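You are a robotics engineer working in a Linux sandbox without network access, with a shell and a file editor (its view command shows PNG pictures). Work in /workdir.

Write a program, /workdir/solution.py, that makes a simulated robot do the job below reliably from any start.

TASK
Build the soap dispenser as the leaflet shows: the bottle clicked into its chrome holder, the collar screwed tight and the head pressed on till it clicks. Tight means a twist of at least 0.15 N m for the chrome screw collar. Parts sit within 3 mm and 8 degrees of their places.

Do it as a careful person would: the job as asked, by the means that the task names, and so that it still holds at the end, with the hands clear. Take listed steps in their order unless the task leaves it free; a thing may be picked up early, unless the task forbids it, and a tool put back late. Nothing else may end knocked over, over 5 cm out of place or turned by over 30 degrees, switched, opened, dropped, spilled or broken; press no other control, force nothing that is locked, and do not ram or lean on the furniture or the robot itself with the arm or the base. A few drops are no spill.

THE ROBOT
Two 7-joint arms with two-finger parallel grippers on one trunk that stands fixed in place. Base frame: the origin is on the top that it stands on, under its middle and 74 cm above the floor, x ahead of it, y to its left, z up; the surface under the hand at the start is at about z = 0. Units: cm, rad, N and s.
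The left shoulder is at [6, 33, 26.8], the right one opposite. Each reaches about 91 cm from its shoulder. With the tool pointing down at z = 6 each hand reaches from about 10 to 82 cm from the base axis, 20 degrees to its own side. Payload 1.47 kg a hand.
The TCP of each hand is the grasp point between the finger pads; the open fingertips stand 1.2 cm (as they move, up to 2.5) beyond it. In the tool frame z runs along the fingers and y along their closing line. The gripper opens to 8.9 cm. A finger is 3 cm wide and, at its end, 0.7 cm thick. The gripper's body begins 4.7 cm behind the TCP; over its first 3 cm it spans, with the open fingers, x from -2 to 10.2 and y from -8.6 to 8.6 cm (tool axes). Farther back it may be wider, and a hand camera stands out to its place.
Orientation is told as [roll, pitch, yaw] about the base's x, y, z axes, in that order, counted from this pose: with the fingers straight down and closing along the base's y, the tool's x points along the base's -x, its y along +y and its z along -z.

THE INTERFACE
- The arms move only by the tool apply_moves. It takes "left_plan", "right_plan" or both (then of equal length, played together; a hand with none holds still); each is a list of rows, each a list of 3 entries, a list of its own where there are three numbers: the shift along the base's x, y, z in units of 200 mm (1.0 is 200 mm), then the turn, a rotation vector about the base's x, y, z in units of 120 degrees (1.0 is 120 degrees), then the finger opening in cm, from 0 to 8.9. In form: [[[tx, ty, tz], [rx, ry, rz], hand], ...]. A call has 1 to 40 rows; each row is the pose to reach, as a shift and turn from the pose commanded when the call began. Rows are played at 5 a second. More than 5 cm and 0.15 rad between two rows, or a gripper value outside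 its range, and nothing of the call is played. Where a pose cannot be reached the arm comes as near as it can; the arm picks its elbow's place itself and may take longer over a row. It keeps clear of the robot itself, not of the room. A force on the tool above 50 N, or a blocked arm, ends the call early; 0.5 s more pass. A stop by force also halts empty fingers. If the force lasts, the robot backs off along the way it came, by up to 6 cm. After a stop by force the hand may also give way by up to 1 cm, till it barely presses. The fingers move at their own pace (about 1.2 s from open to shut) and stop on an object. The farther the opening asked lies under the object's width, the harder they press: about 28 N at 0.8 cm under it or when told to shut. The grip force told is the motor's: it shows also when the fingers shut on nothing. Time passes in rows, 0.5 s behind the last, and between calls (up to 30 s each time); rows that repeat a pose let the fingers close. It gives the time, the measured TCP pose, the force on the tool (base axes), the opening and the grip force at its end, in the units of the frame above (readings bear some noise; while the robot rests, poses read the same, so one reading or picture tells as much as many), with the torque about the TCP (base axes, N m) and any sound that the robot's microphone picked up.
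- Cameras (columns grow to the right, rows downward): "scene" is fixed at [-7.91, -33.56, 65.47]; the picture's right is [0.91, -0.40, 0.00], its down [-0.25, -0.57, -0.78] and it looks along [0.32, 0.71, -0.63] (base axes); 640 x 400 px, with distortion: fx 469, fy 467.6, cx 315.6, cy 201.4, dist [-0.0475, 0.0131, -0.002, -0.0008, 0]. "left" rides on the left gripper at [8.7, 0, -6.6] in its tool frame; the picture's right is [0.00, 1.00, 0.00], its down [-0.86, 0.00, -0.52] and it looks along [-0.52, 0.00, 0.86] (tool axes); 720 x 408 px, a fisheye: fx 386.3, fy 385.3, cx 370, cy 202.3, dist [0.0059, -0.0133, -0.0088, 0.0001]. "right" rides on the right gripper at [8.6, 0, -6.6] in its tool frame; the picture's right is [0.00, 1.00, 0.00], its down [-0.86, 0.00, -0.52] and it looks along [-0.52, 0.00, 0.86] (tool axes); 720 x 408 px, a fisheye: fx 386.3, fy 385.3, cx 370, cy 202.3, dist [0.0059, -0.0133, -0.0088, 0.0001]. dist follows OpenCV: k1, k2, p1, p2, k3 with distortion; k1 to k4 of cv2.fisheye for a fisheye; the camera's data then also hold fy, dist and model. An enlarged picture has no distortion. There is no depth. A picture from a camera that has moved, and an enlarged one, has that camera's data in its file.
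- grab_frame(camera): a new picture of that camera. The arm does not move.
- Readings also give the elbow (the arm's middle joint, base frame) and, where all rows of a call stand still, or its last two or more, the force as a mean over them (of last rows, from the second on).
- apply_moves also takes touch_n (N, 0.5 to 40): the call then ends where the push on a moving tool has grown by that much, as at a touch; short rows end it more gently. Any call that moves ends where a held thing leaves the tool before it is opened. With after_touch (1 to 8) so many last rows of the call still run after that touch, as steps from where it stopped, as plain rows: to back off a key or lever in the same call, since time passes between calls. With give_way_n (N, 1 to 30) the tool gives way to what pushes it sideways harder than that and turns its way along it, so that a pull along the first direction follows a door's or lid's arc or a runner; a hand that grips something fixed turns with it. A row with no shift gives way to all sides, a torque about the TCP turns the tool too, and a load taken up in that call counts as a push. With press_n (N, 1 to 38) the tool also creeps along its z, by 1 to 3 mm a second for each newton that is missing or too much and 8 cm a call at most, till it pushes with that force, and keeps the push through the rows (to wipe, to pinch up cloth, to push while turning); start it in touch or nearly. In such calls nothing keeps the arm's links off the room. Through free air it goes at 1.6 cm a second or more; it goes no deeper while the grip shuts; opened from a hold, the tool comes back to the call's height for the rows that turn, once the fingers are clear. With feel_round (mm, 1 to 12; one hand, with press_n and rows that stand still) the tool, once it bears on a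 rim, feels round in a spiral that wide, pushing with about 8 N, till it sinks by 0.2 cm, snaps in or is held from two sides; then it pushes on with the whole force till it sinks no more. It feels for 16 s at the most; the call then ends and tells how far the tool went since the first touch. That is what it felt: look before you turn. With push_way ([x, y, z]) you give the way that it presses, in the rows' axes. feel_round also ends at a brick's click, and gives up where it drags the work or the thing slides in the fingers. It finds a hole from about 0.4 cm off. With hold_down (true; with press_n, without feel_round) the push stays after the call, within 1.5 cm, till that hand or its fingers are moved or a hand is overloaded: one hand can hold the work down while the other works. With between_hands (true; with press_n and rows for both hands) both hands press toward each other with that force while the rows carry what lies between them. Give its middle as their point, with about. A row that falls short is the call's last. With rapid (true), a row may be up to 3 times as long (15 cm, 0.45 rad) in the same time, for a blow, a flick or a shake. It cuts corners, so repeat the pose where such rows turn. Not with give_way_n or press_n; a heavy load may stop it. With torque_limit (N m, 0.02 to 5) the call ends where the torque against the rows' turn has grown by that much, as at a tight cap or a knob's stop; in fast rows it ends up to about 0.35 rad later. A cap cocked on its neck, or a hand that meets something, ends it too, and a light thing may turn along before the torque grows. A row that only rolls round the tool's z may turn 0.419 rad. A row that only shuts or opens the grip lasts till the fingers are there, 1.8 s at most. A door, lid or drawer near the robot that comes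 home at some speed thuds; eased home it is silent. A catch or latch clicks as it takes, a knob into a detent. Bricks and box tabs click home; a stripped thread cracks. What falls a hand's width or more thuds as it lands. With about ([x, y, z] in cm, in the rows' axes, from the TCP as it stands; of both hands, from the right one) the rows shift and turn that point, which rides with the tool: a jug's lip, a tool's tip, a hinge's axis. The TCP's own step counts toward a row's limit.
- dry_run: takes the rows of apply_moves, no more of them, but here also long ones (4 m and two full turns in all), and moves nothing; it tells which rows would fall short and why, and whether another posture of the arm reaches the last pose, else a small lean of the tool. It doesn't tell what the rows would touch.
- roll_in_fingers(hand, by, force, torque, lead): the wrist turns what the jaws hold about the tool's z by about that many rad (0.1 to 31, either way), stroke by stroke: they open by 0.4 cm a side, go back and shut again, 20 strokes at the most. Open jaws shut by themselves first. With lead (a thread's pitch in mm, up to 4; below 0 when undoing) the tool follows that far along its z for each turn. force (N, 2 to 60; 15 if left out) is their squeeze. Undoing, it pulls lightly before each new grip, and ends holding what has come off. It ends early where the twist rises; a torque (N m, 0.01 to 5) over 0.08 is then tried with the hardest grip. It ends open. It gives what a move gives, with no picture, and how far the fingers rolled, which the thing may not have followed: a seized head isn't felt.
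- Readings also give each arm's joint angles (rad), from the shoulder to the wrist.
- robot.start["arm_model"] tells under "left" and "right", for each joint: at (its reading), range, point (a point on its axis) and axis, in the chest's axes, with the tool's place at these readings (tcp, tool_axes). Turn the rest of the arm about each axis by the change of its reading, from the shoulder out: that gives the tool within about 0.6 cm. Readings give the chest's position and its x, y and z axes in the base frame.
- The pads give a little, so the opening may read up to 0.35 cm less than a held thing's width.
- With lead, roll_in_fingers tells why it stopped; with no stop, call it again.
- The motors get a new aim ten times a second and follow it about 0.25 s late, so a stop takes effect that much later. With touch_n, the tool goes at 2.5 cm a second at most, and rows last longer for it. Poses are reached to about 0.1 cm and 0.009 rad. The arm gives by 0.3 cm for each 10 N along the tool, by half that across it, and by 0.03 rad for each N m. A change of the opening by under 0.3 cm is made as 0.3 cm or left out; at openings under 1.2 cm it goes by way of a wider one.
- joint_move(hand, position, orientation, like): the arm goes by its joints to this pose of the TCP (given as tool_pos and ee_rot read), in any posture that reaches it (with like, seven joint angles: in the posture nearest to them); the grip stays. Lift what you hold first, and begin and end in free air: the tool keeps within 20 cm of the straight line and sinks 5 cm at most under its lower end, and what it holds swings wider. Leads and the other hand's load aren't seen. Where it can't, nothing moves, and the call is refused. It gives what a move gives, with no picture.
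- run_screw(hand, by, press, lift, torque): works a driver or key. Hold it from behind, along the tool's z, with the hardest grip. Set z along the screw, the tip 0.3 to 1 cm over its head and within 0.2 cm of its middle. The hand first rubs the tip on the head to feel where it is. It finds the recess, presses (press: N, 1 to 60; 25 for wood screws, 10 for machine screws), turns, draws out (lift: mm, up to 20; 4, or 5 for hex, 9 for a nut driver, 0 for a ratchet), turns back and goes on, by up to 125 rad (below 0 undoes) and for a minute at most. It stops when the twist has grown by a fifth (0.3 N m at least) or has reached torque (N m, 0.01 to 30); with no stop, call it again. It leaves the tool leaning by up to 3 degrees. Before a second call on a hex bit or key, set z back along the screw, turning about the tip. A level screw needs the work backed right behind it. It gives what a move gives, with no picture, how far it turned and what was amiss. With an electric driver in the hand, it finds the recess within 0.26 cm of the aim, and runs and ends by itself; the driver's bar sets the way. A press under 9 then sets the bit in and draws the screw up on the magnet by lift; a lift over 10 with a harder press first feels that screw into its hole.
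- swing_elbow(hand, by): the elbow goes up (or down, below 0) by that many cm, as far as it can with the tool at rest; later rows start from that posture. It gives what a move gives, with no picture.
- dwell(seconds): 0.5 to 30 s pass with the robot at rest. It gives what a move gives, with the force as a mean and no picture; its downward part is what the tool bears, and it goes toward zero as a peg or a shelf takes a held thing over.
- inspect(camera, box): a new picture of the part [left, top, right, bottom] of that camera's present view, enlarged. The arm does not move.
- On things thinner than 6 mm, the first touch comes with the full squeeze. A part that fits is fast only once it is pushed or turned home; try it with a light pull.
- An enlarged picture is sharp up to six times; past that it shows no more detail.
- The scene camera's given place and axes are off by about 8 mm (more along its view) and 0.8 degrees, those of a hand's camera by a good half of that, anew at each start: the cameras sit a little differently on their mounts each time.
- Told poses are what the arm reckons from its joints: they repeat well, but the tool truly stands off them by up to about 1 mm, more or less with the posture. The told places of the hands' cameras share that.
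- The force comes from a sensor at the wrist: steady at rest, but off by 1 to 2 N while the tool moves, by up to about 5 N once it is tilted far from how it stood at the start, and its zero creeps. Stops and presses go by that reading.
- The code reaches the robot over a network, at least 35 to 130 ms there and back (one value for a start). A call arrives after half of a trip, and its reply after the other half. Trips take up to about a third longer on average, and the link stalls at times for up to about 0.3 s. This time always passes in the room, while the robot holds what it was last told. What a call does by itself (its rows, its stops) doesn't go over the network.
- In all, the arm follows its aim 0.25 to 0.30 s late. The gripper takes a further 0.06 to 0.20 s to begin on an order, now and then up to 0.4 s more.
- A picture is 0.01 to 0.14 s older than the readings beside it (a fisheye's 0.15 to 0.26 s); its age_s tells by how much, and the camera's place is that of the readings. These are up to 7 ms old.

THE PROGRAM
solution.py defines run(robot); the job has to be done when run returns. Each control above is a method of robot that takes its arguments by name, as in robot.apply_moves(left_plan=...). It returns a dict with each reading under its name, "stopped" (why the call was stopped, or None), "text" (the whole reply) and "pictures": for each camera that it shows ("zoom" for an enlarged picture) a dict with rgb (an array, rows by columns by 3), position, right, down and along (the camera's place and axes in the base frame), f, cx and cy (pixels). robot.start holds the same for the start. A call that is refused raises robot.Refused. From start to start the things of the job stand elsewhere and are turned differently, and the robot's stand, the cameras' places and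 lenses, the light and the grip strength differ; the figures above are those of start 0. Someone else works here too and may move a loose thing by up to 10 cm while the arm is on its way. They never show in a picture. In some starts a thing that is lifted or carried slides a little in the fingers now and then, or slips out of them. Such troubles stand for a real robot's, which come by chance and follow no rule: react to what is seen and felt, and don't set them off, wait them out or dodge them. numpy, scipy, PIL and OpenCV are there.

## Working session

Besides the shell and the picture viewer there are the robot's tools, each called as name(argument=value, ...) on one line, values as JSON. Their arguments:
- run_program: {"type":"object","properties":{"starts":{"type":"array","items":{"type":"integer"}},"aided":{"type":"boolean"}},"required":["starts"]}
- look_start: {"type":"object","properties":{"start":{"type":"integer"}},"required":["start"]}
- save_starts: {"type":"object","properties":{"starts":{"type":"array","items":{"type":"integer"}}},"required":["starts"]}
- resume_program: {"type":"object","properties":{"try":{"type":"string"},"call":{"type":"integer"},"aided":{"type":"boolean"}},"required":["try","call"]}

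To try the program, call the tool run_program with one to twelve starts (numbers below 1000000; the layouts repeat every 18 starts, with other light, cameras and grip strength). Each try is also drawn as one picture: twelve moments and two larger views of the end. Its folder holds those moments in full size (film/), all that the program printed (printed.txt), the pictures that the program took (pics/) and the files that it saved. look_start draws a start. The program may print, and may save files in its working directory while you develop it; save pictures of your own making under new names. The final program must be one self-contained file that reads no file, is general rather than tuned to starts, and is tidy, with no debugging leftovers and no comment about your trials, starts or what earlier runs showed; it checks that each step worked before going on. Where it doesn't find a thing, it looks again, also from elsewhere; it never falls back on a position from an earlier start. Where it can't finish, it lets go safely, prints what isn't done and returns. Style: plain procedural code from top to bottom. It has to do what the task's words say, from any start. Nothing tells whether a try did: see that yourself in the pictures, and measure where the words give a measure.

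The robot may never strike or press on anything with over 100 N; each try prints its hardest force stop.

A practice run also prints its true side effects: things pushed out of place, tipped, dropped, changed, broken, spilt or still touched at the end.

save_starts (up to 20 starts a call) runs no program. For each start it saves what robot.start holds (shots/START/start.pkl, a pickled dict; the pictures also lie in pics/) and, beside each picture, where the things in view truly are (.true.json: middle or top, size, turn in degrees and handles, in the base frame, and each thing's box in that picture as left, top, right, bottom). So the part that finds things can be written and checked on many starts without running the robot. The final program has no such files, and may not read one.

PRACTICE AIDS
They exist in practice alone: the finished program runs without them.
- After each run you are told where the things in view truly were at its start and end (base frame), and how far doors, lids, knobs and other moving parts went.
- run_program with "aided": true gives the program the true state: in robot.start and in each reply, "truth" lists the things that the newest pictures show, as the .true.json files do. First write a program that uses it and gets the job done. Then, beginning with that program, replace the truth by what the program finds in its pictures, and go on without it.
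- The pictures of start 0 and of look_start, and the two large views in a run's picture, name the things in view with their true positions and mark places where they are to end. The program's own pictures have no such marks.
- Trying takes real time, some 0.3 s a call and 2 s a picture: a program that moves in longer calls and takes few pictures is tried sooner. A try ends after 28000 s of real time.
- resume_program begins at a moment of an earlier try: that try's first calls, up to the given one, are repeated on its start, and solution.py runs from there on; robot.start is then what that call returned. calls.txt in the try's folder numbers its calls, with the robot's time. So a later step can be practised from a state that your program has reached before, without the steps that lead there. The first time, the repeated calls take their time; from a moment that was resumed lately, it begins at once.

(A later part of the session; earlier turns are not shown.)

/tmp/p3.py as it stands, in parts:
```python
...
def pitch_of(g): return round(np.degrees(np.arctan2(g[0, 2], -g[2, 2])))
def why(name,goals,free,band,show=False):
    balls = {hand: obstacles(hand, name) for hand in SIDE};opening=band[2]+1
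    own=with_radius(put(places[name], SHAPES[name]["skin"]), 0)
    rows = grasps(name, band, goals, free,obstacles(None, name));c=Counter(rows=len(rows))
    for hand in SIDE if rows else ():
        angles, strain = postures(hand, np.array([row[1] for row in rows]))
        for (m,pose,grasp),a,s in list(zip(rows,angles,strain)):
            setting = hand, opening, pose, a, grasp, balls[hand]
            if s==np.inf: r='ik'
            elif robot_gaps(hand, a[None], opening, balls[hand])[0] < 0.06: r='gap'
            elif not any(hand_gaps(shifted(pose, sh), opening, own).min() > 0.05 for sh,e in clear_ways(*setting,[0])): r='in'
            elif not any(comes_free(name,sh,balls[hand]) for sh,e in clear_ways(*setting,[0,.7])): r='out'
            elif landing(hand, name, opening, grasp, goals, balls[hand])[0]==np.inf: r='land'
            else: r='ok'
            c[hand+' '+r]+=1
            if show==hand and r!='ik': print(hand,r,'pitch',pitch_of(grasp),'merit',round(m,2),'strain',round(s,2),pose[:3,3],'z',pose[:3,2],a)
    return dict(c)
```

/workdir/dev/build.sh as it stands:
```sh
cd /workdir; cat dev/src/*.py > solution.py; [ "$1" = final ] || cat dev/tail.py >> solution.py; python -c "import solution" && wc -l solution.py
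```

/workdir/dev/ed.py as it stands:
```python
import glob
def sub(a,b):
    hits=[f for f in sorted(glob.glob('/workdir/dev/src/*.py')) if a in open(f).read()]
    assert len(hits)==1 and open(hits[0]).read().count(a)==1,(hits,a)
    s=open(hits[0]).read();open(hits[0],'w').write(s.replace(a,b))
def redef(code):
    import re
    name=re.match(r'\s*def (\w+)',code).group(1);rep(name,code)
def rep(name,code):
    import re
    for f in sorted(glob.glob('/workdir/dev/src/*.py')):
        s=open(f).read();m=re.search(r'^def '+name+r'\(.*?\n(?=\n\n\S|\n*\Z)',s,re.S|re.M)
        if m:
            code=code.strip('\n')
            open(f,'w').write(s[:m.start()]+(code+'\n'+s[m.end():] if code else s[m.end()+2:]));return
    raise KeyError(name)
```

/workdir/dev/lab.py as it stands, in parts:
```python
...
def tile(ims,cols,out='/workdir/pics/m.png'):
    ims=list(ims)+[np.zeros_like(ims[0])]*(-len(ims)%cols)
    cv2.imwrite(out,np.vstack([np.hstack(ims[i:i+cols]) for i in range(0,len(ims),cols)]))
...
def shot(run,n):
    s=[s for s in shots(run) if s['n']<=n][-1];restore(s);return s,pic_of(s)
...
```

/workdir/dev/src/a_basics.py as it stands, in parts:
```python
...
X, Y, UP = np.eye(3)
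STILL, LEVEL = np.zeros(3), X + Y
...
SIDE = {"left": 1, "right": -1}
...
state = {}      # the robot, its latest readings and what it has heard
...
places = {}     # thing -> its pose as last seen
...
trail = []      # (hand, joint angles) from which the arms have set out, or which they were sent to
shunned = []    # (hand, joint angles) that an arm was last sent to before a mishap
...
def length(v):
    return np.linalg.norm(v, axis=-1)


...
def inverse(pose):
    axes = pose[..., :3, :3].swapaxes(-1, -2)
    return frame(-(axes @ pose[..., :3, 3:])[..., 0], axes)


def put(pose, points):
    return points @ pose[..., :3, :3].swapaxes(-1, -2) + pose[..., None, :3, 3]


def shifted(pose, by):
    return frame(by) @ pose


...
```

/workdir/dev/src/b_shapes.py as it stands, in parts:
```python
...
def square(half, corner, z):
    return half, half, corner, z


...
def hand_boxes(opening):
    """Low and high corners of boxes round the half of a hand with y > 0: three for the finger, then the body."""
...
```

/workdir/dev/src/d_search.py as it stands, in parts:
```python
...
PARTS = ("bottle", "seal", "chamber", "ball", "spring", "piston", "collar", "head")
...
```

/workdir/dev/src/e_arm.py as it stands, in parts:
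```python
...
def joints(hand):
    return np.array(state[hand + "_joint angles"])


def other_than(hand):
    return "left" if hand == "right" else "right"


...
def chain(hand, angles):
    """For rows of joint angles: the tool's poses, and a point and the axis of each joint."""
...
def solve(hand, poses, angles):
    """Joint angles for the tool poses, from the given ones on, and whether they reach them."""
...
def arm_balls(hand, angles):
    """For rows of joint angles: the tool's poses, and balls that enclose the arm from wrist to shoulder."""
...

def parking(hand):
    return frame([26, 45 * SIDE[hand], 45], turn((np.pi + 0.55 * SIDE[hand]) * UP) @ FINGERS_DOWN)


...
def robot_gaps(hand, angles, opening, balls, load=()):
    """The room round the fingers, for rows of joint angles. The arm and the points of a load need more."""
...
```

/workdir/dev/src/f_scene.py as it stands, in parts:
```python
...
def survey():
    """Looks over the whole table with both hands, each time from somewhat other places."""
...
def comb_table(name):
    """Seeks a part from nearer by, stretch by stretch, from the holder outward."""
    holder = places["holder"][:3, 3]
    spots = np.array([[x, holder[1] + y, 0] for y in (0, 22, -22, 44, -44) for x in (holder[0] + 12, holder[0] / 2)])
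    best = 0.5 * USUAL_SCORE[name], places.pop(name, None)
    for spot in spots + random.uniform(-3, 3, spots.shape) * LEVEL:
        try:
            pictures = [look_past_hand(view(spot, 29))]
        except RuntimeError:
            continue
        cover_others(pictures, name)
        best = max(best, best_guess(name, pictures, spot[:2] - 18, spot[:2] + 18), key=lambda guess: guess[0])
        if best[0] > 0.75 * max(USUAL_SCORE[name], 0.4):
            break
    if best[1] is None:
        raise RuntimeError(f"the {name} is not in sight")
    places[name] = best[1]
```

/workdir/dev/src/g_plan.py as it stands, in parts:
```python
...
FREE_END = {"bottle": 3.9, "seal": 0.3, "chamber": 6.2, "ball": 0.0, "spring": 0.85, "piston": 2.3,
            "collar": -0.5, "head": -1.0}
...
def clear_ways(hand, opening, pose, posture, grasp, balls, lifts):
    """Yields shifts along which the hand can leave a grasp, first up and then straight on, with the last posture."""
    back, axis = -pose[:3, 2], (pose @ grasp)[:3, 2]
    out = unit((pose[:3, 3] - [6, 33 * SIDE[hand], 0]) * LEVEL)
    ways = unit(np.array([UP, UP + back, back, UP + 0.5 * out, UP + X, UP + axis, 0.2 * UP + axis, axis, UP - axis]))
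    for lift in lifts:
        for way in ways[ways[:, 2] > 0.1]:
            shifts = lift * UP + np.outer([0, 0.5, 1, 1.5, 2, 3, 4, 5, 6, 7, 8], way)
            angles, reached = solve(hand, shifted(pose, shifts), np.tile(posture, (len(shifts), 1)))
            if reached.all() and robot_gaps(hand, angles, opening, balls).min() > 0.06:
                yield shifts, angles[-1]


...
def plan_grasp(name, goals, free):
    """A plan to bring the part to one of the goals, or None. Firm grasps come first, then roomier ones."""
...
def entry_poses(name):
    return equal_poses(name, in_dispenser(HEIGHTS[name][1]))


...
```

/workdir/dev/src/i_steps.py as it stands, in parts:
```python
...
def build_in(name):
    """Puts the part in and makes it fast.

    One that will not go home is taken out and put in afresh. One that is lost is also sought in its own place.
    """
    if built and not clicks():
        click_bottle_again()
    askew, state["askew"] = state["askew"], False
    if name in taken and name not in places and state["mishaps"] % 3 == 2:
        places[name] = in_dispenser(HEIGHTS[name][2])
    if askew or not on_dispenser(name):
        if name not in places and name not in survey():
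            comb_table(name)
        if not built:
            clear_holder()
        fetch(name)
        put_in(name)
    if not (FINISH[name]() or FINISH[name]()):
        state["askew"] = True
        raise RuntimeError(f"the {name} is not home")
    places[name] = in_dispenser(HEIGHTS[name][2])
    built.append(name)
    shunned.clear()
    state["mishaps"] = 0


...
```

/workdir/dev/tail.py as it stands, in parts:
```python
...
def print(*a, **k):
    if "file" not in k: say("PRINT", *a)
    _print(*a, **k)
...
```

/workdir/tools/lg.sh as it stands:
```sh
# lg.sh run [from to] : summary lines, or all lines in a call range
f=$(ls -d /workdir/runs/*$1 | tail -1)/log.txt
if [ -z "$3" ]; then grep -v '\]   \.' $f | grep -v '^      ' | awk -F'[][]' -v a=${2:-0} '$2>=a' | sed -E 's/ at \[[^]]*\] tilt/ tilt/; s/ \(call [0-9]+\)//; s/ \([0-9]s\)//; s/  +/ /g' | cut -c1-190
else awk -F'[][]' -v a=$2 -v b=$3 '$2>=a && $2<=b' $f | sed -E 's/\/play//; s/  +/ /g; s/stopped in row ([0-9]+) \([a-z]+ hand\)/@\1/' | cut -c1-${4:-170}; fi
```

```bash
cd /workdir; bash tools/lg.sh 042_start33 446 451 330; bash tools/lg.sh 042_start33 526 531 330;  bash tools/lg.sh 042_start33 730 735 330; grep "dry" runs/042_start33/log.txt | sed -E 's/^\[[0-9]+\] +\. dry //; s/[0-9.]+/N/g' | sort | uniq -c | sort -rn | head
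```

```text
[446] find_near score 0.55 spring at [ 15.82 -31.05 1.25] tilt 0.0 | TRUE [15.8, -31.1, 1.3] tilt 0 yaw -63.0 (call 446) err [ 0.02 0.05 -0.05] (1s)
[447] . glide/move r [15.99, -31.03, 11.71] F [0.4, -0.4, 0.7] Mz -0.03 o 2.57 0.0 
[448] . close_in/move r [16.06, -31.01, 10.82] F [0.5, 0.0, 0.6] Mz 0.0 o 2.57 0.1 {'touch_n': 5} 
[449] . close_in/move r [16.06, -31.01, 10.83] F [0.8, -0.2, 0.4] Mz -0.03 o 2.57 0.0 {'touch_n': 5} 
[450] . close_in/move r [16.06, -31.01, 10.83] F [0.6, -0.5, 0.7] Mz -0.04 o 2.57 0.2 {'touch_n': 5} 
[450] PRINT Mishap: the hand has stopped short of the spring
[451] . glide/move r [15.88, -31.04, 11.77] F [0.5, -0.4, 0.7] Mz -0.03 o 2.57 0.1 
[526] find_near score 0.61 spring at [ 15.71 -31.22 1.25] tilt 0.0 | TRUE [15.8, -31.1, 1.3] tilt 0 yaw -63.0 (call 526) err [-0.09 -0.12 -0.05] (0s)
[527] . glide/move l [19.0, -30.42, 11.33] F [-1.1, -1.0, -0.5] Mz -0.06 o 2.57 0.0 
[528] . close_in/move l [17.05, -30.92, 5.81] F [-1.1, -1.2, -0.3] Mz -0.08 o 2.57 0.2 {'touch_n': 5} 
[529] . close_in/move l [16.9, -30.92, 5.22] F [-1.1, -1.2, -0.2] Mz -0.07 o 2.57 0.1 {'touch_n': 5} 
[530] . close_in/move l [16.91, -30.92, 5.24] F [-1.1, -1.3, -0.3] Mz -0.09 o 2.57 0.1 {'touch_n': 5} 
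[530] PRINT Mishap: the hand has stopped short of the spring
[531] . glide/move l [18.93, -30.35, 11.26] F [-1.2, -1.1, -0.3] Mz -0.07 o 2.57 0.0 
[730] find_near score 0.56 spring at [ 15.73 -31.15 1.25] tilt 0.0 | TRUE [15.8, -31.1, 1.3] tilt 0 yaw -63.0 (call 730) err [-0.07 -0.05 -0.05] (1s)
[731] . glide/move l [15.82, -31.17, 11.69] F [-0.9, -0.6, 0.0] Mz -0.01 o 2.57 0.0 
[732] . close_in/move l [15.83, -31.16, 11.2] F [-0.8, -0.7, -0.1] Mz -0.02 o 2.57 0.0 {'touch_n': 5} 
[733] . close_in/move l [15.83, -31.16, 11.2] F [-0.7, -0.7, 0.0] Mz -0.02 o 2.57 0.1 {'touch_n': 5} 
[734] . close_in/move l [15.83, -31.16, 11.2] F [-0.8, -0.7, -0.2] Mz -0.03 o 2.57 0.1 {'touch_n': 5} 
[734] PRINT Mishap: the hand has stopped short of the spring
[735] . glide/move l [15.82, -31.16, 11.6] F [-0.7, -0.5, -0.4] Mz -0.01 o 2.57 0.0 
    321 right hand would fall short: row N (row N: the arm would meet the robot's body; short by N cm and N rad; no clear posture reaches the last pose from here)
    307 left hand would fall short: row N (row N: the arm would meet the robot's body; short by N cm and N rad; no clear posture reaches the last pose from here)
     71 left hand would fall short: row N (row N: the arm would meet the other arm; short by N cm and N rad; no clear posture reaches the last pose from here)
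     61 left hand would fall short: row N (row N: the arm would meet the other arm; short by N cm and N rad; no clear posture reaches the last pose from here; it does with the tool turned by [-N, N, N] rad about the base axes)
     42 right hand would fall short: row N (row N: the arm would meet the robot's body; short by N cm and N rad; no clear posture reaches the last pose from here; it does with the tool turned by [N, -N, -N] rad about the base axes)
     41 left hand would fall short: row N (row N: the arm would meet the robot's body; short by N cm and N rad; another posture of the arm reaches the last pose)
     20 left hand would fall short: row N (row N: the arm would meet the robot's body; short by N cm and N rad; no clear posture reaches the last pose from here; it does with the tool turned by [N, -N, N] rad about the base axes)
     20 left hand would fall short: row N (row N: the arm would meet the robot's body; short by N cm and N rad; no clear posture reaches the last pose from here; it does with the tool turned by [-N, N, N] rad about the base axes)
     19 left hand would fall short: row N (row N: joint N at its end (N is at the shoulder); short by N cm and N rad; no clear posture reaches the last pose from here; it does with the tool turned by [-N, -N, N] rad about the base axes)
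     17 left hand would fall short: row N (row N: the arm would meet the robot's body; short by N cm and N rad; no clear posture reaches the last pose from here; it does with the tool turned by [N, N, -N] rad about the base axes)
```

```bash
cd /workdir; timeout 500 python /tmp/v6.py 2>&1 | cut -c1-210 | head -50
```

```text
STOP r [ 16.1 -31.   10.8] z [-0.48 -0.13 -0.87] stand [ 2.8  3.7  4.7  5.9  5.3  6.4  4.4 14.8] wrist 11.8 ownarm 3.8 wr 5.0 other 51.2 46.1 j [-0.7  3.   1.4]
STOP l [ 16.9 -30.9   5.2] z [-0.62 -0.17 -0.77] stand [3.5 4.3 5.9 7.4 7.  9.  5.1 1.8] wrist 12.7 ownarm 26.7 wr 26.4 other 3.9 11.5 j [0.9 1.3 1.1]
STOP l [ 17.1 -30.3   5.2] z [-0.56 -0.32 -0.77] stand [3.4 4.3 5.7 7.3 6.9 8.9 5.2 1.9] wrist 12.2 ownarm 25.9 wr 26.8 other 3.8 11.3 j [0.8 1.6 0.9]
STOP l [ 15.8 -31.2  11.2] z [-0.33 -0.09 -0.94] stand [ 2.8  3.6  4.1  4.9  4.1  4.5  2.4 14. ] wrist 7.9 ownarm 27.5 wr 26.4 other 1.6 6.7 j [0.7 1.4 1.1]
STOP l [ 15.8 -31.1  11.2] z [-0.33 -0.09 -0.94] stand [ 2.9  3.7  4.1  5.   4.1  4.5  2.5 14.1] wrist 7.7 ownarm 27.5 wr 26.4 other 1.6 6.7 j [0.7 1.4 1.1]
STOP l [ 17.2 -31.2   4.8] z [-0.64 -0.   -0.77] stand [3.5 4.5 6.1 7.6 7.3 9.2 5.3 2. ] wrist 12.7 ownarm 27.4 wr 25.3 other 4.3 11.9 j [1.1 1.  1.4]
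STOP l [ 15.9 -31.1  11.2] z [-0.33 -0.09 -0.94] stand [ 2.9  3.7  4.2  5.   4.2  4.6  2.6 14.1] wrist 7.8 ownarm 27.5 wr 26.4 other 1.7 6.8 j [0.7 1.4 1.1]
STOP l [ 17.2 -31.2   4.7] z [-0.64  0.   -0.77] stand [3.4 4.4 6.  7.6 7.3 9.1 5.3 1.9] wrist 12.5 ownarm 27.4 wr 25.3 other 4.3 11.8 j [1.1 0.9 1.4]
STOP l [ 16.  -31.1  11.1] z [-0.33 -0.09 -0.94] stand [ 3.   3.8  4.3  5.1  4.3  4.7  2.7 14.3] wrist 7.8 ownarm 27.4 wr 26.4 other 1.9 6.8 j [0.7 1.4 1.1]
STOP l [ 17.1 -30.4   5. ] z [-0.56 -0.32 -0.77] stand [3.4 4.3 5.7 7.2 6.9 8.8 5.2 1.8] wrist 12.2 ownarm 25.8 wr 26.7 other 3.9 11.3 j [0.8 1.6 0.9]
STOP r [ 15.9 -31.   10.8] z [-0.48 -0.13 -0.87] stand [ 2.7  3.6  4.6  5.8  5.1  6.3  4.3 14.6] wrist 11.7 ownarm 3.7 wr 4.9 other 51.1 46.1 j [-0.7  3.   1.4]
ok 18 l [ 8.8 20.2  3.2] z [-0.08  0.45 -0.89] stand [4.2 5.2 7.5 8.5 7.8 5.4 4.6 3.9] wrist 8.2 ownarm 9.4 wr 4.1 other 28.0 34.3 j [-0.3  3.   0.9]
ok 18 r [14.2  2.6  4.5] z [ 0.    0.01 -1.  ] stand [5.4 5.6 3.6 1.8 1.3 1.5 1.4 1.8] wrist 5.7 ownarm 22.8 wr 15.3 other 17.8 24.7 j [0.  2.6 0.5]
ok 20 r [18.3  3.8  4.5] z [ 0. -0. -1.] stand [ 9.   8.7  6.6  4.1  4.7  4.6  7.2 13.4] wrist 8.6 ownarm 26.2 wr 17.3 other 18.0 24.3 j [0.1 2.5 0.5]
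ok 20 l [ 12.9 -11.2   3.8] z [ 0.11 -0.02 -0.99] stand [ 8.5  8.3  6.1  3.1  3.5  3.3  6.4 12.9] wrist 2.7 ownarm 25.2 wr 21.5 other 8.8 16.4 j [0.3 2.4 0.5]
ok 20 l [ 13.6 -11.1   4.6] z [ 0.13  0.02 -0.99] stand [ 8.4  8.1  6.   3.3  4.2  4.3  7.5 12.6] wrist 2.8 ownarm 25.2 wr 22.1 other 7.8 15.7 j [0.2 2.3 0.6]
ok 20 l [ 13.4 -11.2   4.6] z [ 0.12  0.02 -0.99] stand [ 8.4  8.1  5.9  3.2  4.2  4.3  7.6 12.5] wrist 2.8 ownarm 25.2 wr 22.2 other 7.6 15.5 j [0.3 2.3 0.6]
ok 20 l [ 13.  -11.    4.4] z [ 0.17 -0.   -0.98] stand [ 8.1  7.9  5.7  2.9  3.3  3.3  6.2 12.6] wrist 2.6 ownarm 25.2 wr 21.7 other 8.3 15.9 j [0.2 2.3 0.6]
ok 20 l [ 13.2 -11.2   4.5] z [ 0.17  0.05 -0.98] stand [8.5 8.1 6.  3.3 4.5 4.7 7.7 7.2] wrist 2.5 ownarm 25.0 wr 22.7 other 6.2 14.5 j [0.3 2.3 0.7]
ok 20 l [ 4.6 18.5  3.1] z [-0.09  0.33 -0.94] stand [5.1 5.9 7.7 7.3 6.9 3.7 3.9 2.1] wrist 6.7 ownarm 8.9 wr 2.3 other 28.4 35.4 j [-0.4  3.1  0.8]
ok 22 r [ 21.  -31.3   3.1] z [-0.38  0.26 -0.89] stand [5.6 6.1 7.3 7.4 7.1 8.  6.3 4. ] wrist 8.2 ownarm 6.4 wr 4.3 other 53.6 53.7 j [-0.3  3.   0.9]
ok 24 l [ 17.2 -22.    4.7] z [-0.04 -0.17 -0.98] stand [6.9 7.4 8.1 7.9 7.2 6.9 4.5 2.1] wrist 6.0 ownarm 24.6 wr 26.0 other 5.2 11.0 j [0.5 2.  0.5]
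ok 24 r [14.7 -0.9  3.8] z [-0.2  -0.28 -0.94] stand [ 5.4  5.4  3.4  1.4  2.1  2.8  4.1 11.6] wrist 8.7 ownarm 25.6 wr 19.8 other 16.2 22.0 j [0.2 2.4 0.9]
ok 26 r [16.5  6.2  3.4] z [ 0.04 -0.26 -0.96] stand [8.2 8.4 7.  6.5 5.4 4.5 3.9 2.6] wrist 5.7 ownarm 26.5 wr 23.3 other 8.3 15.7 j [0.3 2.3 0.8]
ok 27 l [18.4 33.8  3.5] z [-0.25 -0.49 -0.84] stand [ 3.1  3.3  3.7  3.3  3.9  4.9  5.9 12.2] wrist 6.8 ownarm 7.9 wr 2.8 other 61.1 50.7 j [-0.3  3.1  1. ]
ok 27 l [11.7 21.   3.8] z [-0.43  0.25 -0.87] stand [3.5 4.2 5.8 6.7 6.3 7.5 5.  2.1] wrist 8.6 ownarm 4.7 wr 4.4 other 37.1 40.4 j [-0.3  3.   0.9]
ok 29 r [10.7 -8.1  3.4] z [-0.  0. -1.] stand [4.1 4.1 2.5 1.7 2.5 1.5 1.2 9.2] wrist 8.4 ownarm 12.0 wr 4.6 other 28.0 33.6 j [-0.3  3.   0.4]
ok 29 r [  5.2 -17.8   3.8] z [-0.17 -0.3  -0.94] stand [5.9 6.5 7.5 6.1 6.1 5.4 4.4 3.1] wrist 7.3 ownarm 8.9 wr 2.6 other 28.3 35.3 j [-0.5  3.1  0.9]
ok 30 r [14.5  8.2  3.9] z [ 0.04 -0.34 -0.94] stand [5.9 6.1 4.8 4.7 4.3 4.9 6.  7.5] wrist 3.7 ownarm 27.9 wr 25.2 other 5.0 11.3 j [0.4 2.1 1. ]
ok 30 r [10.1 18.6  3. ] z [ 0.08  0.15 -0.99] stand [4.8 5.1 5.8 5.2 5.3 5.  4.8 3.8] wrist 1.1 ownarm 24.2 wr 24.1 other 4.3 12.2 j [0.4 2.2 0.4]
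ok 30 r [ 16.3 -25.    4.9] z [ 0.13 -0.48 -0.87] stand [4.6 4.8 4.4 3.2 3.7 4.5 5.6 5. ] wrist 6.1 ownarm 5.2 wr 1.1 other 33.6 38.3 j [-0.6  3.1  1. ]
ok 30 l [ 9.1 -9.8  3.9] z [-0.01 -0.   -1.  ] stand [5.2 4.8 3.2 1.2 2.  1.4 3.2 8.1] wrist 1.4 ownarm 24.6 wr 20.6 other 10.6 17.1 j [0.2 2.4 0.5]
ok 35 r [20.6 32.8  2.7] z [-0.  0. -1.] stand [4.4 4.6 5.  4.4 4.3 3.4 3.8 3.1] wrist 6.4 ownarm 26.2 wr 26.1 other 0.9 2.6 j [1.  1.2 1. ]
ok 38 r [18.2  3.8  4.5] z [-0. -0. -1.] stand [ 8.9  8.6  6.5  4.1  4.6  4.6  7.2 13.3] wrist 8.5 ownarm 26.2 wr 17.4 other 17.9 24.2 j [0.1 2.5 0.5]
ok 38 l [ 13.  -11.2   4.4] z [ 0.18 -0.   -0.98] stand [ 8.3  8.   5.8  2.9  3.5  3.5  6.3 12.6] wrist 2.0 ownarm 25.2 wr 21.8 other 8.1 15.7 j [0.3 2.3 0.6]
ok 38 l [ 4.5 18.4  3.1] z [-0.08  0.33 -0.94] stand [5.1 6.  7.8 7.2 6.7 3.3 3.8 2.1] wrist 6.8 ownarm 9.0 wr 2.4 other 28.2 35.3 j [-0.4  3.1  0.8]
ok 39 l [ 17.6 -37.8   4.9] z [-0.29 -0.17 -0.94] stand [4.  4.5 4.1 3.6 3.4 3.7 3.9 2.9] wrist 7.5 ownarm 26.9 wr 25.6 other 4.3 3.7 j [1. 1. 1.]
ok 41 l [17.9 -1.   4.5] z [ 0. -0. -1.] stand [8.9 8.4 6.4 3.8 4.8 5.  8.2 9.6] wrist 8.9 ownarm 23.3 wr 15.0 other 18.7 26.7 j [0.  2.6 0.5]
ok 41 r [20.6 32.2  2.9] z [ 0. -0. -1.] stand [ 6.6  7.1  7.6  8.1  7.   5.9  4.1 17. ] wrist 6.5 ownarm 27.0 wr 26.2 other 3.3 2.6 j [0.9 1.2 1. ]
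ok 41 r [18.1 38.8  3. ] z [-0.3   0.18 -0.94] stand [2.8 3.1 3.7 3.4 4.  4.3 4.9 4. ] wrist 7.0 ownarm 27.0 wr 25.3 other 5.5 3.9 j [1.1 0.9 1. ]
ok 41 r [  6.  -21.6   4.3] z [ 0.08 -0.49 -0.87] stand [3.2 4.2 5.7 6.8 6.2 3.3 4.5 2.7] wrist 8.1 ownarm 7.8 wr 3.6 other 28.5 33.9 j [-0.4  3.   1. ]
ok 43 l [20.9 -0.4  3. ] z [ 0.05  0.02 -1.  ] stand [11.8 12.  10.4  9.2  8.3  7.2  4.3  1.3] wrist 10.9 ownarm 23.3 wr 15.3 other 21.2 27.7 j [0.1 2.6 0.4]
ok 43 l [10.9 -7.6  4.5] z [ 0.  0. -1.] stand [ 4.9  5.   3.2  2.5  1.4  1.6  1.9 11.6] wrist 2.8 ownarm 24.6 wr 19.2 other 12.9 19.3 j [0.2 2.5 0.5]
ok 43 r [8.  4.3 3.8] z [-0.25 -0.44 -0.87] stand [ 0.7  1.4  2.   2.5  1.5  3.   1.6 11.6] wrist 4.0 ownarm 28.1 wr 24.8 other 5.1 11.9 j [0.4 2.1 1.1]
ok 43 l [15.9 -6.7  6.1] z [ 0.  0. -1.] stand [ 7.   7.2  6.   5.9  4.8  4.8  4.1 15. ] wrist 6.2 ownarm 25.7 wr 19.3 other 14.2 21.0 j [0.1 2.5 0.6]
ok 43 r [16.  22.1  3. ] z [-0.17 -0.04 -0.98] stand [4.2 4.3 4.5 3.4 4.6 4.4 6.5 6.1] wrist 7.3 ownarm 25.6 wr 26.9 other 3.3 7.3 j [0.6 1.8 0.8]
ok 45 l [18.7 33.9  3.4] z [-0.25 -0.48 -0.84] stand [ 3.2  3.5  3.9  3.6  4.1  5.2  6.1 12.5] wrist 7.0 ownarm 8.1 wr 3.0 other 61.2 50.9 j [-0.3  3.1  1. ]
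ok 45 l [11.8 21.   3.8] z [-0.44  0.24 -0.86] stand [3.5 4.3 5.8 6.7 6.3 7.5 5.1 2.2] wrist 8.6 ownarm 4.7 wr 4.5 other 37.6 40.6 j [-0.3  3.   0.9]
ok 46 l [ 19.  -34.7   3.7] z [-0.29 -0.15 -0.94] stand [ 3.7  4.   4.2  2.8  4.4  5.5  8.5 10.7] wrist 8.4 ownarm 26.2 wr 26.1 other 6.0 5.4 j [0.9 1.2 0.9]
ok 46 l [ 16.4 -18.7   3.4] z [ 0.  0. -1.] stand [8.6 8.9 8.7 8.4 7.8 6.8 5.7 4. ] wrist 5.2 ownarm 26.6 wr 26.1 other 4.2 10.0 j [0.5 2.  0.7]
```

```bash
cd /workdir; cp -r dev/src dev/src_bak4; cat > /tmp/e1.py <<'EOF'
exec(open('/workdir/dev/ed.py').read())
rep('postures','')
sub('''def parking(hand):''','''def crowding(hand, angles):
    """For rows of joint angles: how far the hand comes into the margin that the robot keeps round itself."""
    poses, arms = arm_balls(hand, angles)
    fixed = np.vstack([arm_balls(other_than(hand), joints(other_than(hand))[None])[1][0],
                       [(6, 33 * side, z, 5) for side in (-1, 1) for z in range(2, 24, 3)]])
    balls = np.concatenate([arms[:, 9:] + [0, 0, 0, 2], np.tile(fixed, (len(angles), 1, 1))], 1)
    points, (low, high) = put(inverse(poses), balls[..., :3]), hand_boxes(3)[3:].swapaxes(0, 1)[:, :, None, None]
    points[..., 1] = abs(points[..., 1])
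    return (3.3 + balls[..., 3] - length(points - points.clip(low, high))).max((0, 2), initial=0)


def postures(hand, poses):
    """The easiest joint angles for each tool pose, and their strain: infinite where it is out of reach."""
    wrists = put(poses, -25 * UP[None])[:, 0] - [6, 33 * SIDE[hand], 0]
    seeds = np.array([[0, 0, 0, 1.8, twist, 1.3, roll] for twist in (-0.7, 0.7) for roll in (-2, 0, 2)])
    seeds = seeds[:, None] + np.outer(-SIDE[hand] * np.arctan2(wrists[:, 1], wrists[:, 0]), np.eye(7)[0])
    angles, reached = solve(hand, np.tile(poses, (len(seeds), 1, 1)), seeds.reshape(-1, 7))
    spare = np.c_[abs(angles[..., None] - state["arm_model"][hand]["range"]).min(2), abs(np.sin(angles[:, 5]))]
    strain = np.square(angles) @ [0.05, 0.1, 0.3, 0, 0.05, 0, 0.01] + (0.4 - spare).clip(0).sum(1)
    strain = np.where(reached, strain + 1.5 * crowding(hand, angles), np.inf).reshape(len(seeds), -1)
    for posture in (posture for side, posture in shunned if side == hand):
        apart = abs(poses - chain(hand, posture[None])[0]) / [1.3, 1.3, 1.3, 20]
        strain += 4 * np.exp(-apart.sum((1, 2)))
    return angles.reshape(seeds.shape)[strain.argmin(0), np.arange(len(poses))], strain.min(0)


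def parking(hand):''')
EOF
python /tmp/e1.py; cat > /tmp/t.py <<'EOF'
exec(open('/tmp/p3.py').read())
s,p=shot('042_start33',446)
for h in SIDE: state[h+'_joint angles']=state['parked'][h]; trail.append((h,joints(h)))
for k in range(6):
    t=time.time();pl=plan_grasp('spring',entry_poses('spring'),FREE_END['spring'])
    h=pl['hand'];path=shifted(pl['pose'],np.linspace(STILL,pl['way'],5));a=solve(h,path,np.tile(pl['posture'],(5,1)))[0]
    print(h,pitch_of(pl['grasp']),round(pl['merit'],2),pl['pose'][:3,3],pl['pose'][:3,2],pl['way'],'gap',3.3-crowding(h,a),round(time.time()-t))
    shunned.append((h,pl['posture']))
EOF
python /tmp/t.py
```

```text
left -30 1.28 [ 15.744 -31.084   3.751] [-0.483 -0.129 -0.866] [0. 0. 8.] gap [3.3   3.3   3.3   3.3   3.016] 7
right -30 1.28 [ 15.744 -31.084   3.751] [-0.483 -0.129 -0.866] [0. 0. 8.] gap [3.3   3.3   3.016 2.016 1.016] 7
left 50 0.98 [ 16.439 -31.121   3.582] [-0.766 -0.    -0.643] [0. 0. 8.] gap [3.3   3.3   3.144 2.016 1.206] 7
right -30 0.98 [ 15.744 -31.159   3.751] [-0.483  0.129 -0.866] [0. 0. 8.] gap [3.3   3.3   2.463 1.489 0.52 ] 7
left -40 0.9 [ 15.845 -30.704   3.769] [-0.321 -0.557 -0.766] [0. 0. 8.] gap [3.244 3.187 3.236 3.244 3.187] 6
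left 50 0.61 [ 15.82  -30.315   3.582] [-0.198 -0.74  -0.643] [0. 0. 8.] gap [2.372 2.405 2.21  1.166 0.305] 6
```

```bash
cd /workdir; cat > /tmp/e2.py <<'EOF'
exec(open('/workdir/dev/ed.py').read())
sub('''            if reached.all() and robot_gaps(hand, angles, opening, balls).min() > 0.06:
                yield shifts, angles[-1]''','''            crowded = crowding(hand, angles)
            reached &= crowded < max(0.9, crowded[0] + 0.2)
            if reached.all() and robot_gaps(hand, angles, opening, balls).min() > 0.06:
                yield shifts, angles[-1]''')
EOF
python /tmp/e2.py; python /tmp/t.py; bash tools/lg.sh 042_start70 | grep -v dry | head -60 | cut -c1-170
```

```text
left -30 1.28 [ 15.744 -31.084   3.751] [-0.483 -0.129 -0.866] [0. 0. 8.] gap [3.3   3.3   3.3   3.3   3.016] 5
right -30 1.28 [ 15.744 -31.084   3.751] [-0.483 -0.129 -0.866] [2.    0.536 7.727] gap [3.3   3.3   3.3   3.3   2.966] 5
right -30 1.0 [ 15.744 -31.159   3.751] [-0.483  0.129 -0.866] [ 3.864 -1.035  6.928] gap [3.3 3.3 3.3 3.3 3.3] 6
left 50 0.97 [ 16.439 -31.121   3.582] [-0.766 -0.    -0.643] [3.381 0.    7.25 ] gap [3.3 3.3 3.3 3.3 3.3] 6
right -40 0.94 [ 15.845 -30.704   3.769] [-0.321 -0.557 -0.766] [1.368 2.37  7.518] gap [3.244 3.3   3.3   3.3   3.3  ] 6
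left -40 0.9 [ 15.845 -30.704   3.769] [-0.321 -0.557 -0.766] [0. 0. 8.] gap [3.244 3.187 3.236 3.244 3.187] 6
[19] fit_mount left 0.50
[35] fit_mount right 0.51
[35] survey 
[45] plan_grasp seal goalz 11.8 left pitch 0 width 3.8 merit 1.69 at [29.58 -0.18 2.8 ] way [0. 0. 8.]
[45] plan_grasp chamber goalz 6.2 NONE
[45] plan_grasp chamber goalz 0.4 NONE
[51] find_near score 0.51 chamber tilt 83.0 | TRUE [22.3, 11.0, 1.0] tilt 83 yaw -61.0 err [0.02 0.02 0.05]
[52] plan_grasp chamber goalz 0.4 NONE
[62] plan_grasp bottle goalz 2.9 right pitch 80 width 5.8 merit 1.98 at [19.56 14.6 5.06] way [0. 0. 8.]
[69] find_near score 0.30 bottle tilt 90.0 | TRUE [17.6, 13.6, 2.9] tilt 90 yaw 113.0 err [ 0.01 0.06 -0.01]
[74] close_in bottle True last score [0.3]
[76] note_load in tool [-1.63 0.01 1.97] bottle tilt 90.4 | TRUE [17.6, 13.7, 2.9] tilt 90 yaw 114.0 err [-0.09 -0.01 0.04]
[79] measure_load scores [0.53] in tool [-1.63 0.01 1.97] bottle tilt 90.5 | TRUE [17.6, 13.8, 10.9] tilt 90 yaw 106.0 err [-0.08 -0.06 0.09]
[83] measure_load scores [0.49] in tool [-1.63 0.01 1.97] bottle tilt 89.8 | TRUE [36.0, -11.9, 10.2] tilt 89 yaw -138.0 err [ 0.07 -0.02 0.07]
[98] plan_grasp chamber goalz 0.4 right pitch 80 width 0.53 merit 1.18 at [23.78 11.87 3.09] way [0. 0. 8.]
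[105] find_near score 0.64 chamber tilt 83.0 | TRUE [22.3, 11.0, 1.0] tilt 83 yaw -61.0 err [0.01 0.05 0.05]
[110] close_in chamber True last score [0.64]
[112] note_load in tool [1.8 0. 2.01] chamber tilt 83.0 | TRUE [22.2, 10.9, 1.0] tilt 83 yaw -61.0 err [ 0.03 0.07 -0.04]
[113] PRINT Mishap: the chamber has slipped out of the fingers
[125] plan_grasp seal goalz 11.8 left pitch 0 width 3.8 merit 1.69 at [29.58 -0.18 2.8 ] way [0. 0. 8.]
[134] plan_grasp head goalz 16.9 right pitch -20 width 3.12 merit 1.70 at [30.6 9.47 3.69] way [0.9 1.06 7.88] (24s)
[143] plan_grasp bottle goalz 0.6 right pitch 60 width 5.8 merit 1.66 at [ 35.94 -10.52 3.93] way [0. 0. 8.]
[149] find_near score 0.37 bottle tilt 90.0 | TRUE [39.1, -19.2, 2.9] tilt 90 yaw 178.0 err [ 0.05 -0.07 -0.01]
[149] close_in bottle False last score [0.37]
[159] plan_grasp bottle goalz 0.6 right pitch 60 width 5.8 merit 1.66 at [ 39.17 -17.88 3.89] way [0. 0. 8.]
[164] find_near score 0.43 bottle tilt 90.0 | TRUE [39.1, -19.2, 2.9] tilt 90 yaw 178.0 err [-0.01 -0.09 -0.01]
[169] close_in bottle True last score [0.43]
[171] note_load in tool [-0.76 -0. 1.6 ] bottle tilt 89.9 | TRUE [39.1, -19.2, 2.9] tilt 90 yaw -179.0 err [-0. -0.12 -0.01]
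[174] measure_load scores [0.64] in tool [-0.76 -0. 1.6 ] bottle tilt 89.8 | TRUE [39.1, -19.2, 10.9] tilt 90 yaw -159.0 err [ 0.07 -0.13 0.03]
[182] aim score [0.41] spot [25.05 6.04 0. ] holder tilt 0.0
[183] measure_load scores [0.49] in tool [-1.37 -0.02 1.94] bottle tilt 0.1 | TRUE [24.9, 6.1, 13.0] tilt 0 yaw 1.0 err [-0.08 -0.07 -0.11]
[186] lower bottle True bottom [25.03 5.98 0.63]
[198] see_on_dispenser score [0.45] bottle tilt 0.4 | TRUE [25.0, 6.0, 6.3] tilt 0 yaw 0.0 err [-0.1 -0.01 -0.08]
[211] press_on top 11.93 clicks 1 pops 0
[211] build_in ===== bottle DONE t=308.2 real=607 clicks 1 pops 0 (40s)
[221] plan_grasp seal goalz 11.8 left pitch 0 width 3.8 merit 1.68 at [29.58 -0.18 2.8 ] way [0. 0. 8.]
[228] find_near score 0.70 seal tilt 0.0 | TRUE [29.7, 0.9, 0.5] tilt 0 yaw 93.0 err [-0.02 -0.06 -0.05]
[233] close_in seal True last score [0.7]
[235] note_load in tool [-1.16 -0.01 2.34] seal tilt 0.0 | TRUE [29.7, 0.9, 0.5] tilt 0 yaw 93.0 err [ 0.02 -0.03 -0.03]
[238] measure_load scores [0.59] in tool [-1.16 -0.01 2.34] seal tilt 0.1 | TRUE [29.7, 0.9, 8.5] tilt 0 yaw 93.0 err [ 0.06 -0.05 0.04]
[246] aim score [0.38] spot [24.97 5.98 0. ] bottle tilt 0.0 | TRUE [25.0, 6.0, 6.2] tilt 0 yaw 0.0 err [-0.03 -0.02 0.02]
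[247] measure_load scores [0.63] in tool [-1.16 -0.01 2.34] seal tilt 0.3 | TRUE [25.1, 6.2, 16.4] tilt 0 yaw 108.0 err [-0. -0.02 -0.05]
[250] lower seal True bottom [25.01 5.94 11.81]
[260] see_on_dispenser score [0.45] seal tilt 1.7 | TRUE [25.0, 6.0, 12.2] tilt 3 yaw 107.0 err [-0.02 0.02 0.08]
[272] press_on top 12.24 clicks 1 pops 0
[272] build_in ===== seal DONE t=376.4 real=691 clicks 1 pops 0 (10s)
[293] survey 
[294] plan_grasp chamber goalz 6.2 NONE
[300] find_near score 0.63 chamber tilt 83.0 | TRUE [22.3, 11.2, 1.0] tilt 83 yaw -59.0 err [0.03 0.11 0.05]
[301] plan_grasp chamber goalz 6.2 NONE
[301] plan_grasp chamber goalz 0.4 NONE
[310] plan_grasp head goalz 0.1 left pitch -10 width 3.12 merit 1.64 at [30.56 9.48 4.43] way [0. 0. 8.] (21s)
[316] find_near score 0.50 head tilt 0.0 | TRUE [30.1, 10.2, 1.4] tilt 0 yaw 170.0 err [ 0.06 -0.06 0. ]
[321] close_in head True last score [0.5]
[323] note_load in tool [-0.55 -0. 3.14] head tilt 0.1 | TRUE [30.1, 10.2, 1.4] tilt 0 yaw 169.0 err [ 0.03 -0.05 0. ]
[326] nozzle_turn -0.6 yaw 170.1
[326] measure_load scores [-0. -0.01] in tool [-0.55 -0. 3.14] head tilt 0.1 | TRUE [32.7, 7.7, 8.5] tilt 0 yaw 169.0 err [-0.05 -0.05 0.05]
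[330] nozzle_turn -1.1 yaw 148.9
[330] measure_load scores [-0.03 -0.03] in tool [-0.55 -0.01 3.14] head tilt 0.2 | TRUE [42.0, 34.1, 5.9] tilt 0 yaw 149.0 err [-0.01 -0.08 0.03]
[336] plan_grasp chamber goalz 6.2 NONE
```

```bash
cd /workdir; cat > /tmp/e3.py <<'EOF'
exec(open('/workdir/dev/ed.py').read())
sub('''        if name not in places and name not in survey():
            comb_table(name)
''','''        find_missing(name)
''')
sub('''    places[name] = best[1]

''','''    places[name] = best[1]


def find_missing(name):
    """Seeks this part, and any that was lost in handling, unless their places are known."""
    missing = [part for part in PARTS if part not in places and part in {name, *taken}]
    plain = survey() if missing else ()
    for part in missing:
        if part not in plain:
            comb_table(part)
    if name not in places:
        comb_table(name)

''')
EOF
python /tmp/e3.py; tail -22 dev/src/f_scene.py; bash dev/build.sh
```

```text
        except RuntimeError:
            continue
        cover_others(pictures, name)
        best = max(best, best_guess(name, pictures, spot[:2] - 18, spot[:2] + 18), key=lambda guess: guess[0])
        if best[0] > 0.75 * max(USUAL_SCORE[name], 0.4):
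            break
    if best[1] is None:
        raise RuntimeError(f"the {name} is not in sight")
    places[name] = best[1]


def find_missing(name):
    """Seeks this part, and any that was lost in handling, unless their places are known."""
    missing = [part for part in PARTS if part not in places and part in {name, *taken}]
    plain = survey() if missing else ()
    for part in missing:
        if part not in plain:
            comb_table(part)
    if name not in places:
        comb_table(name)


2161 solution.py
```

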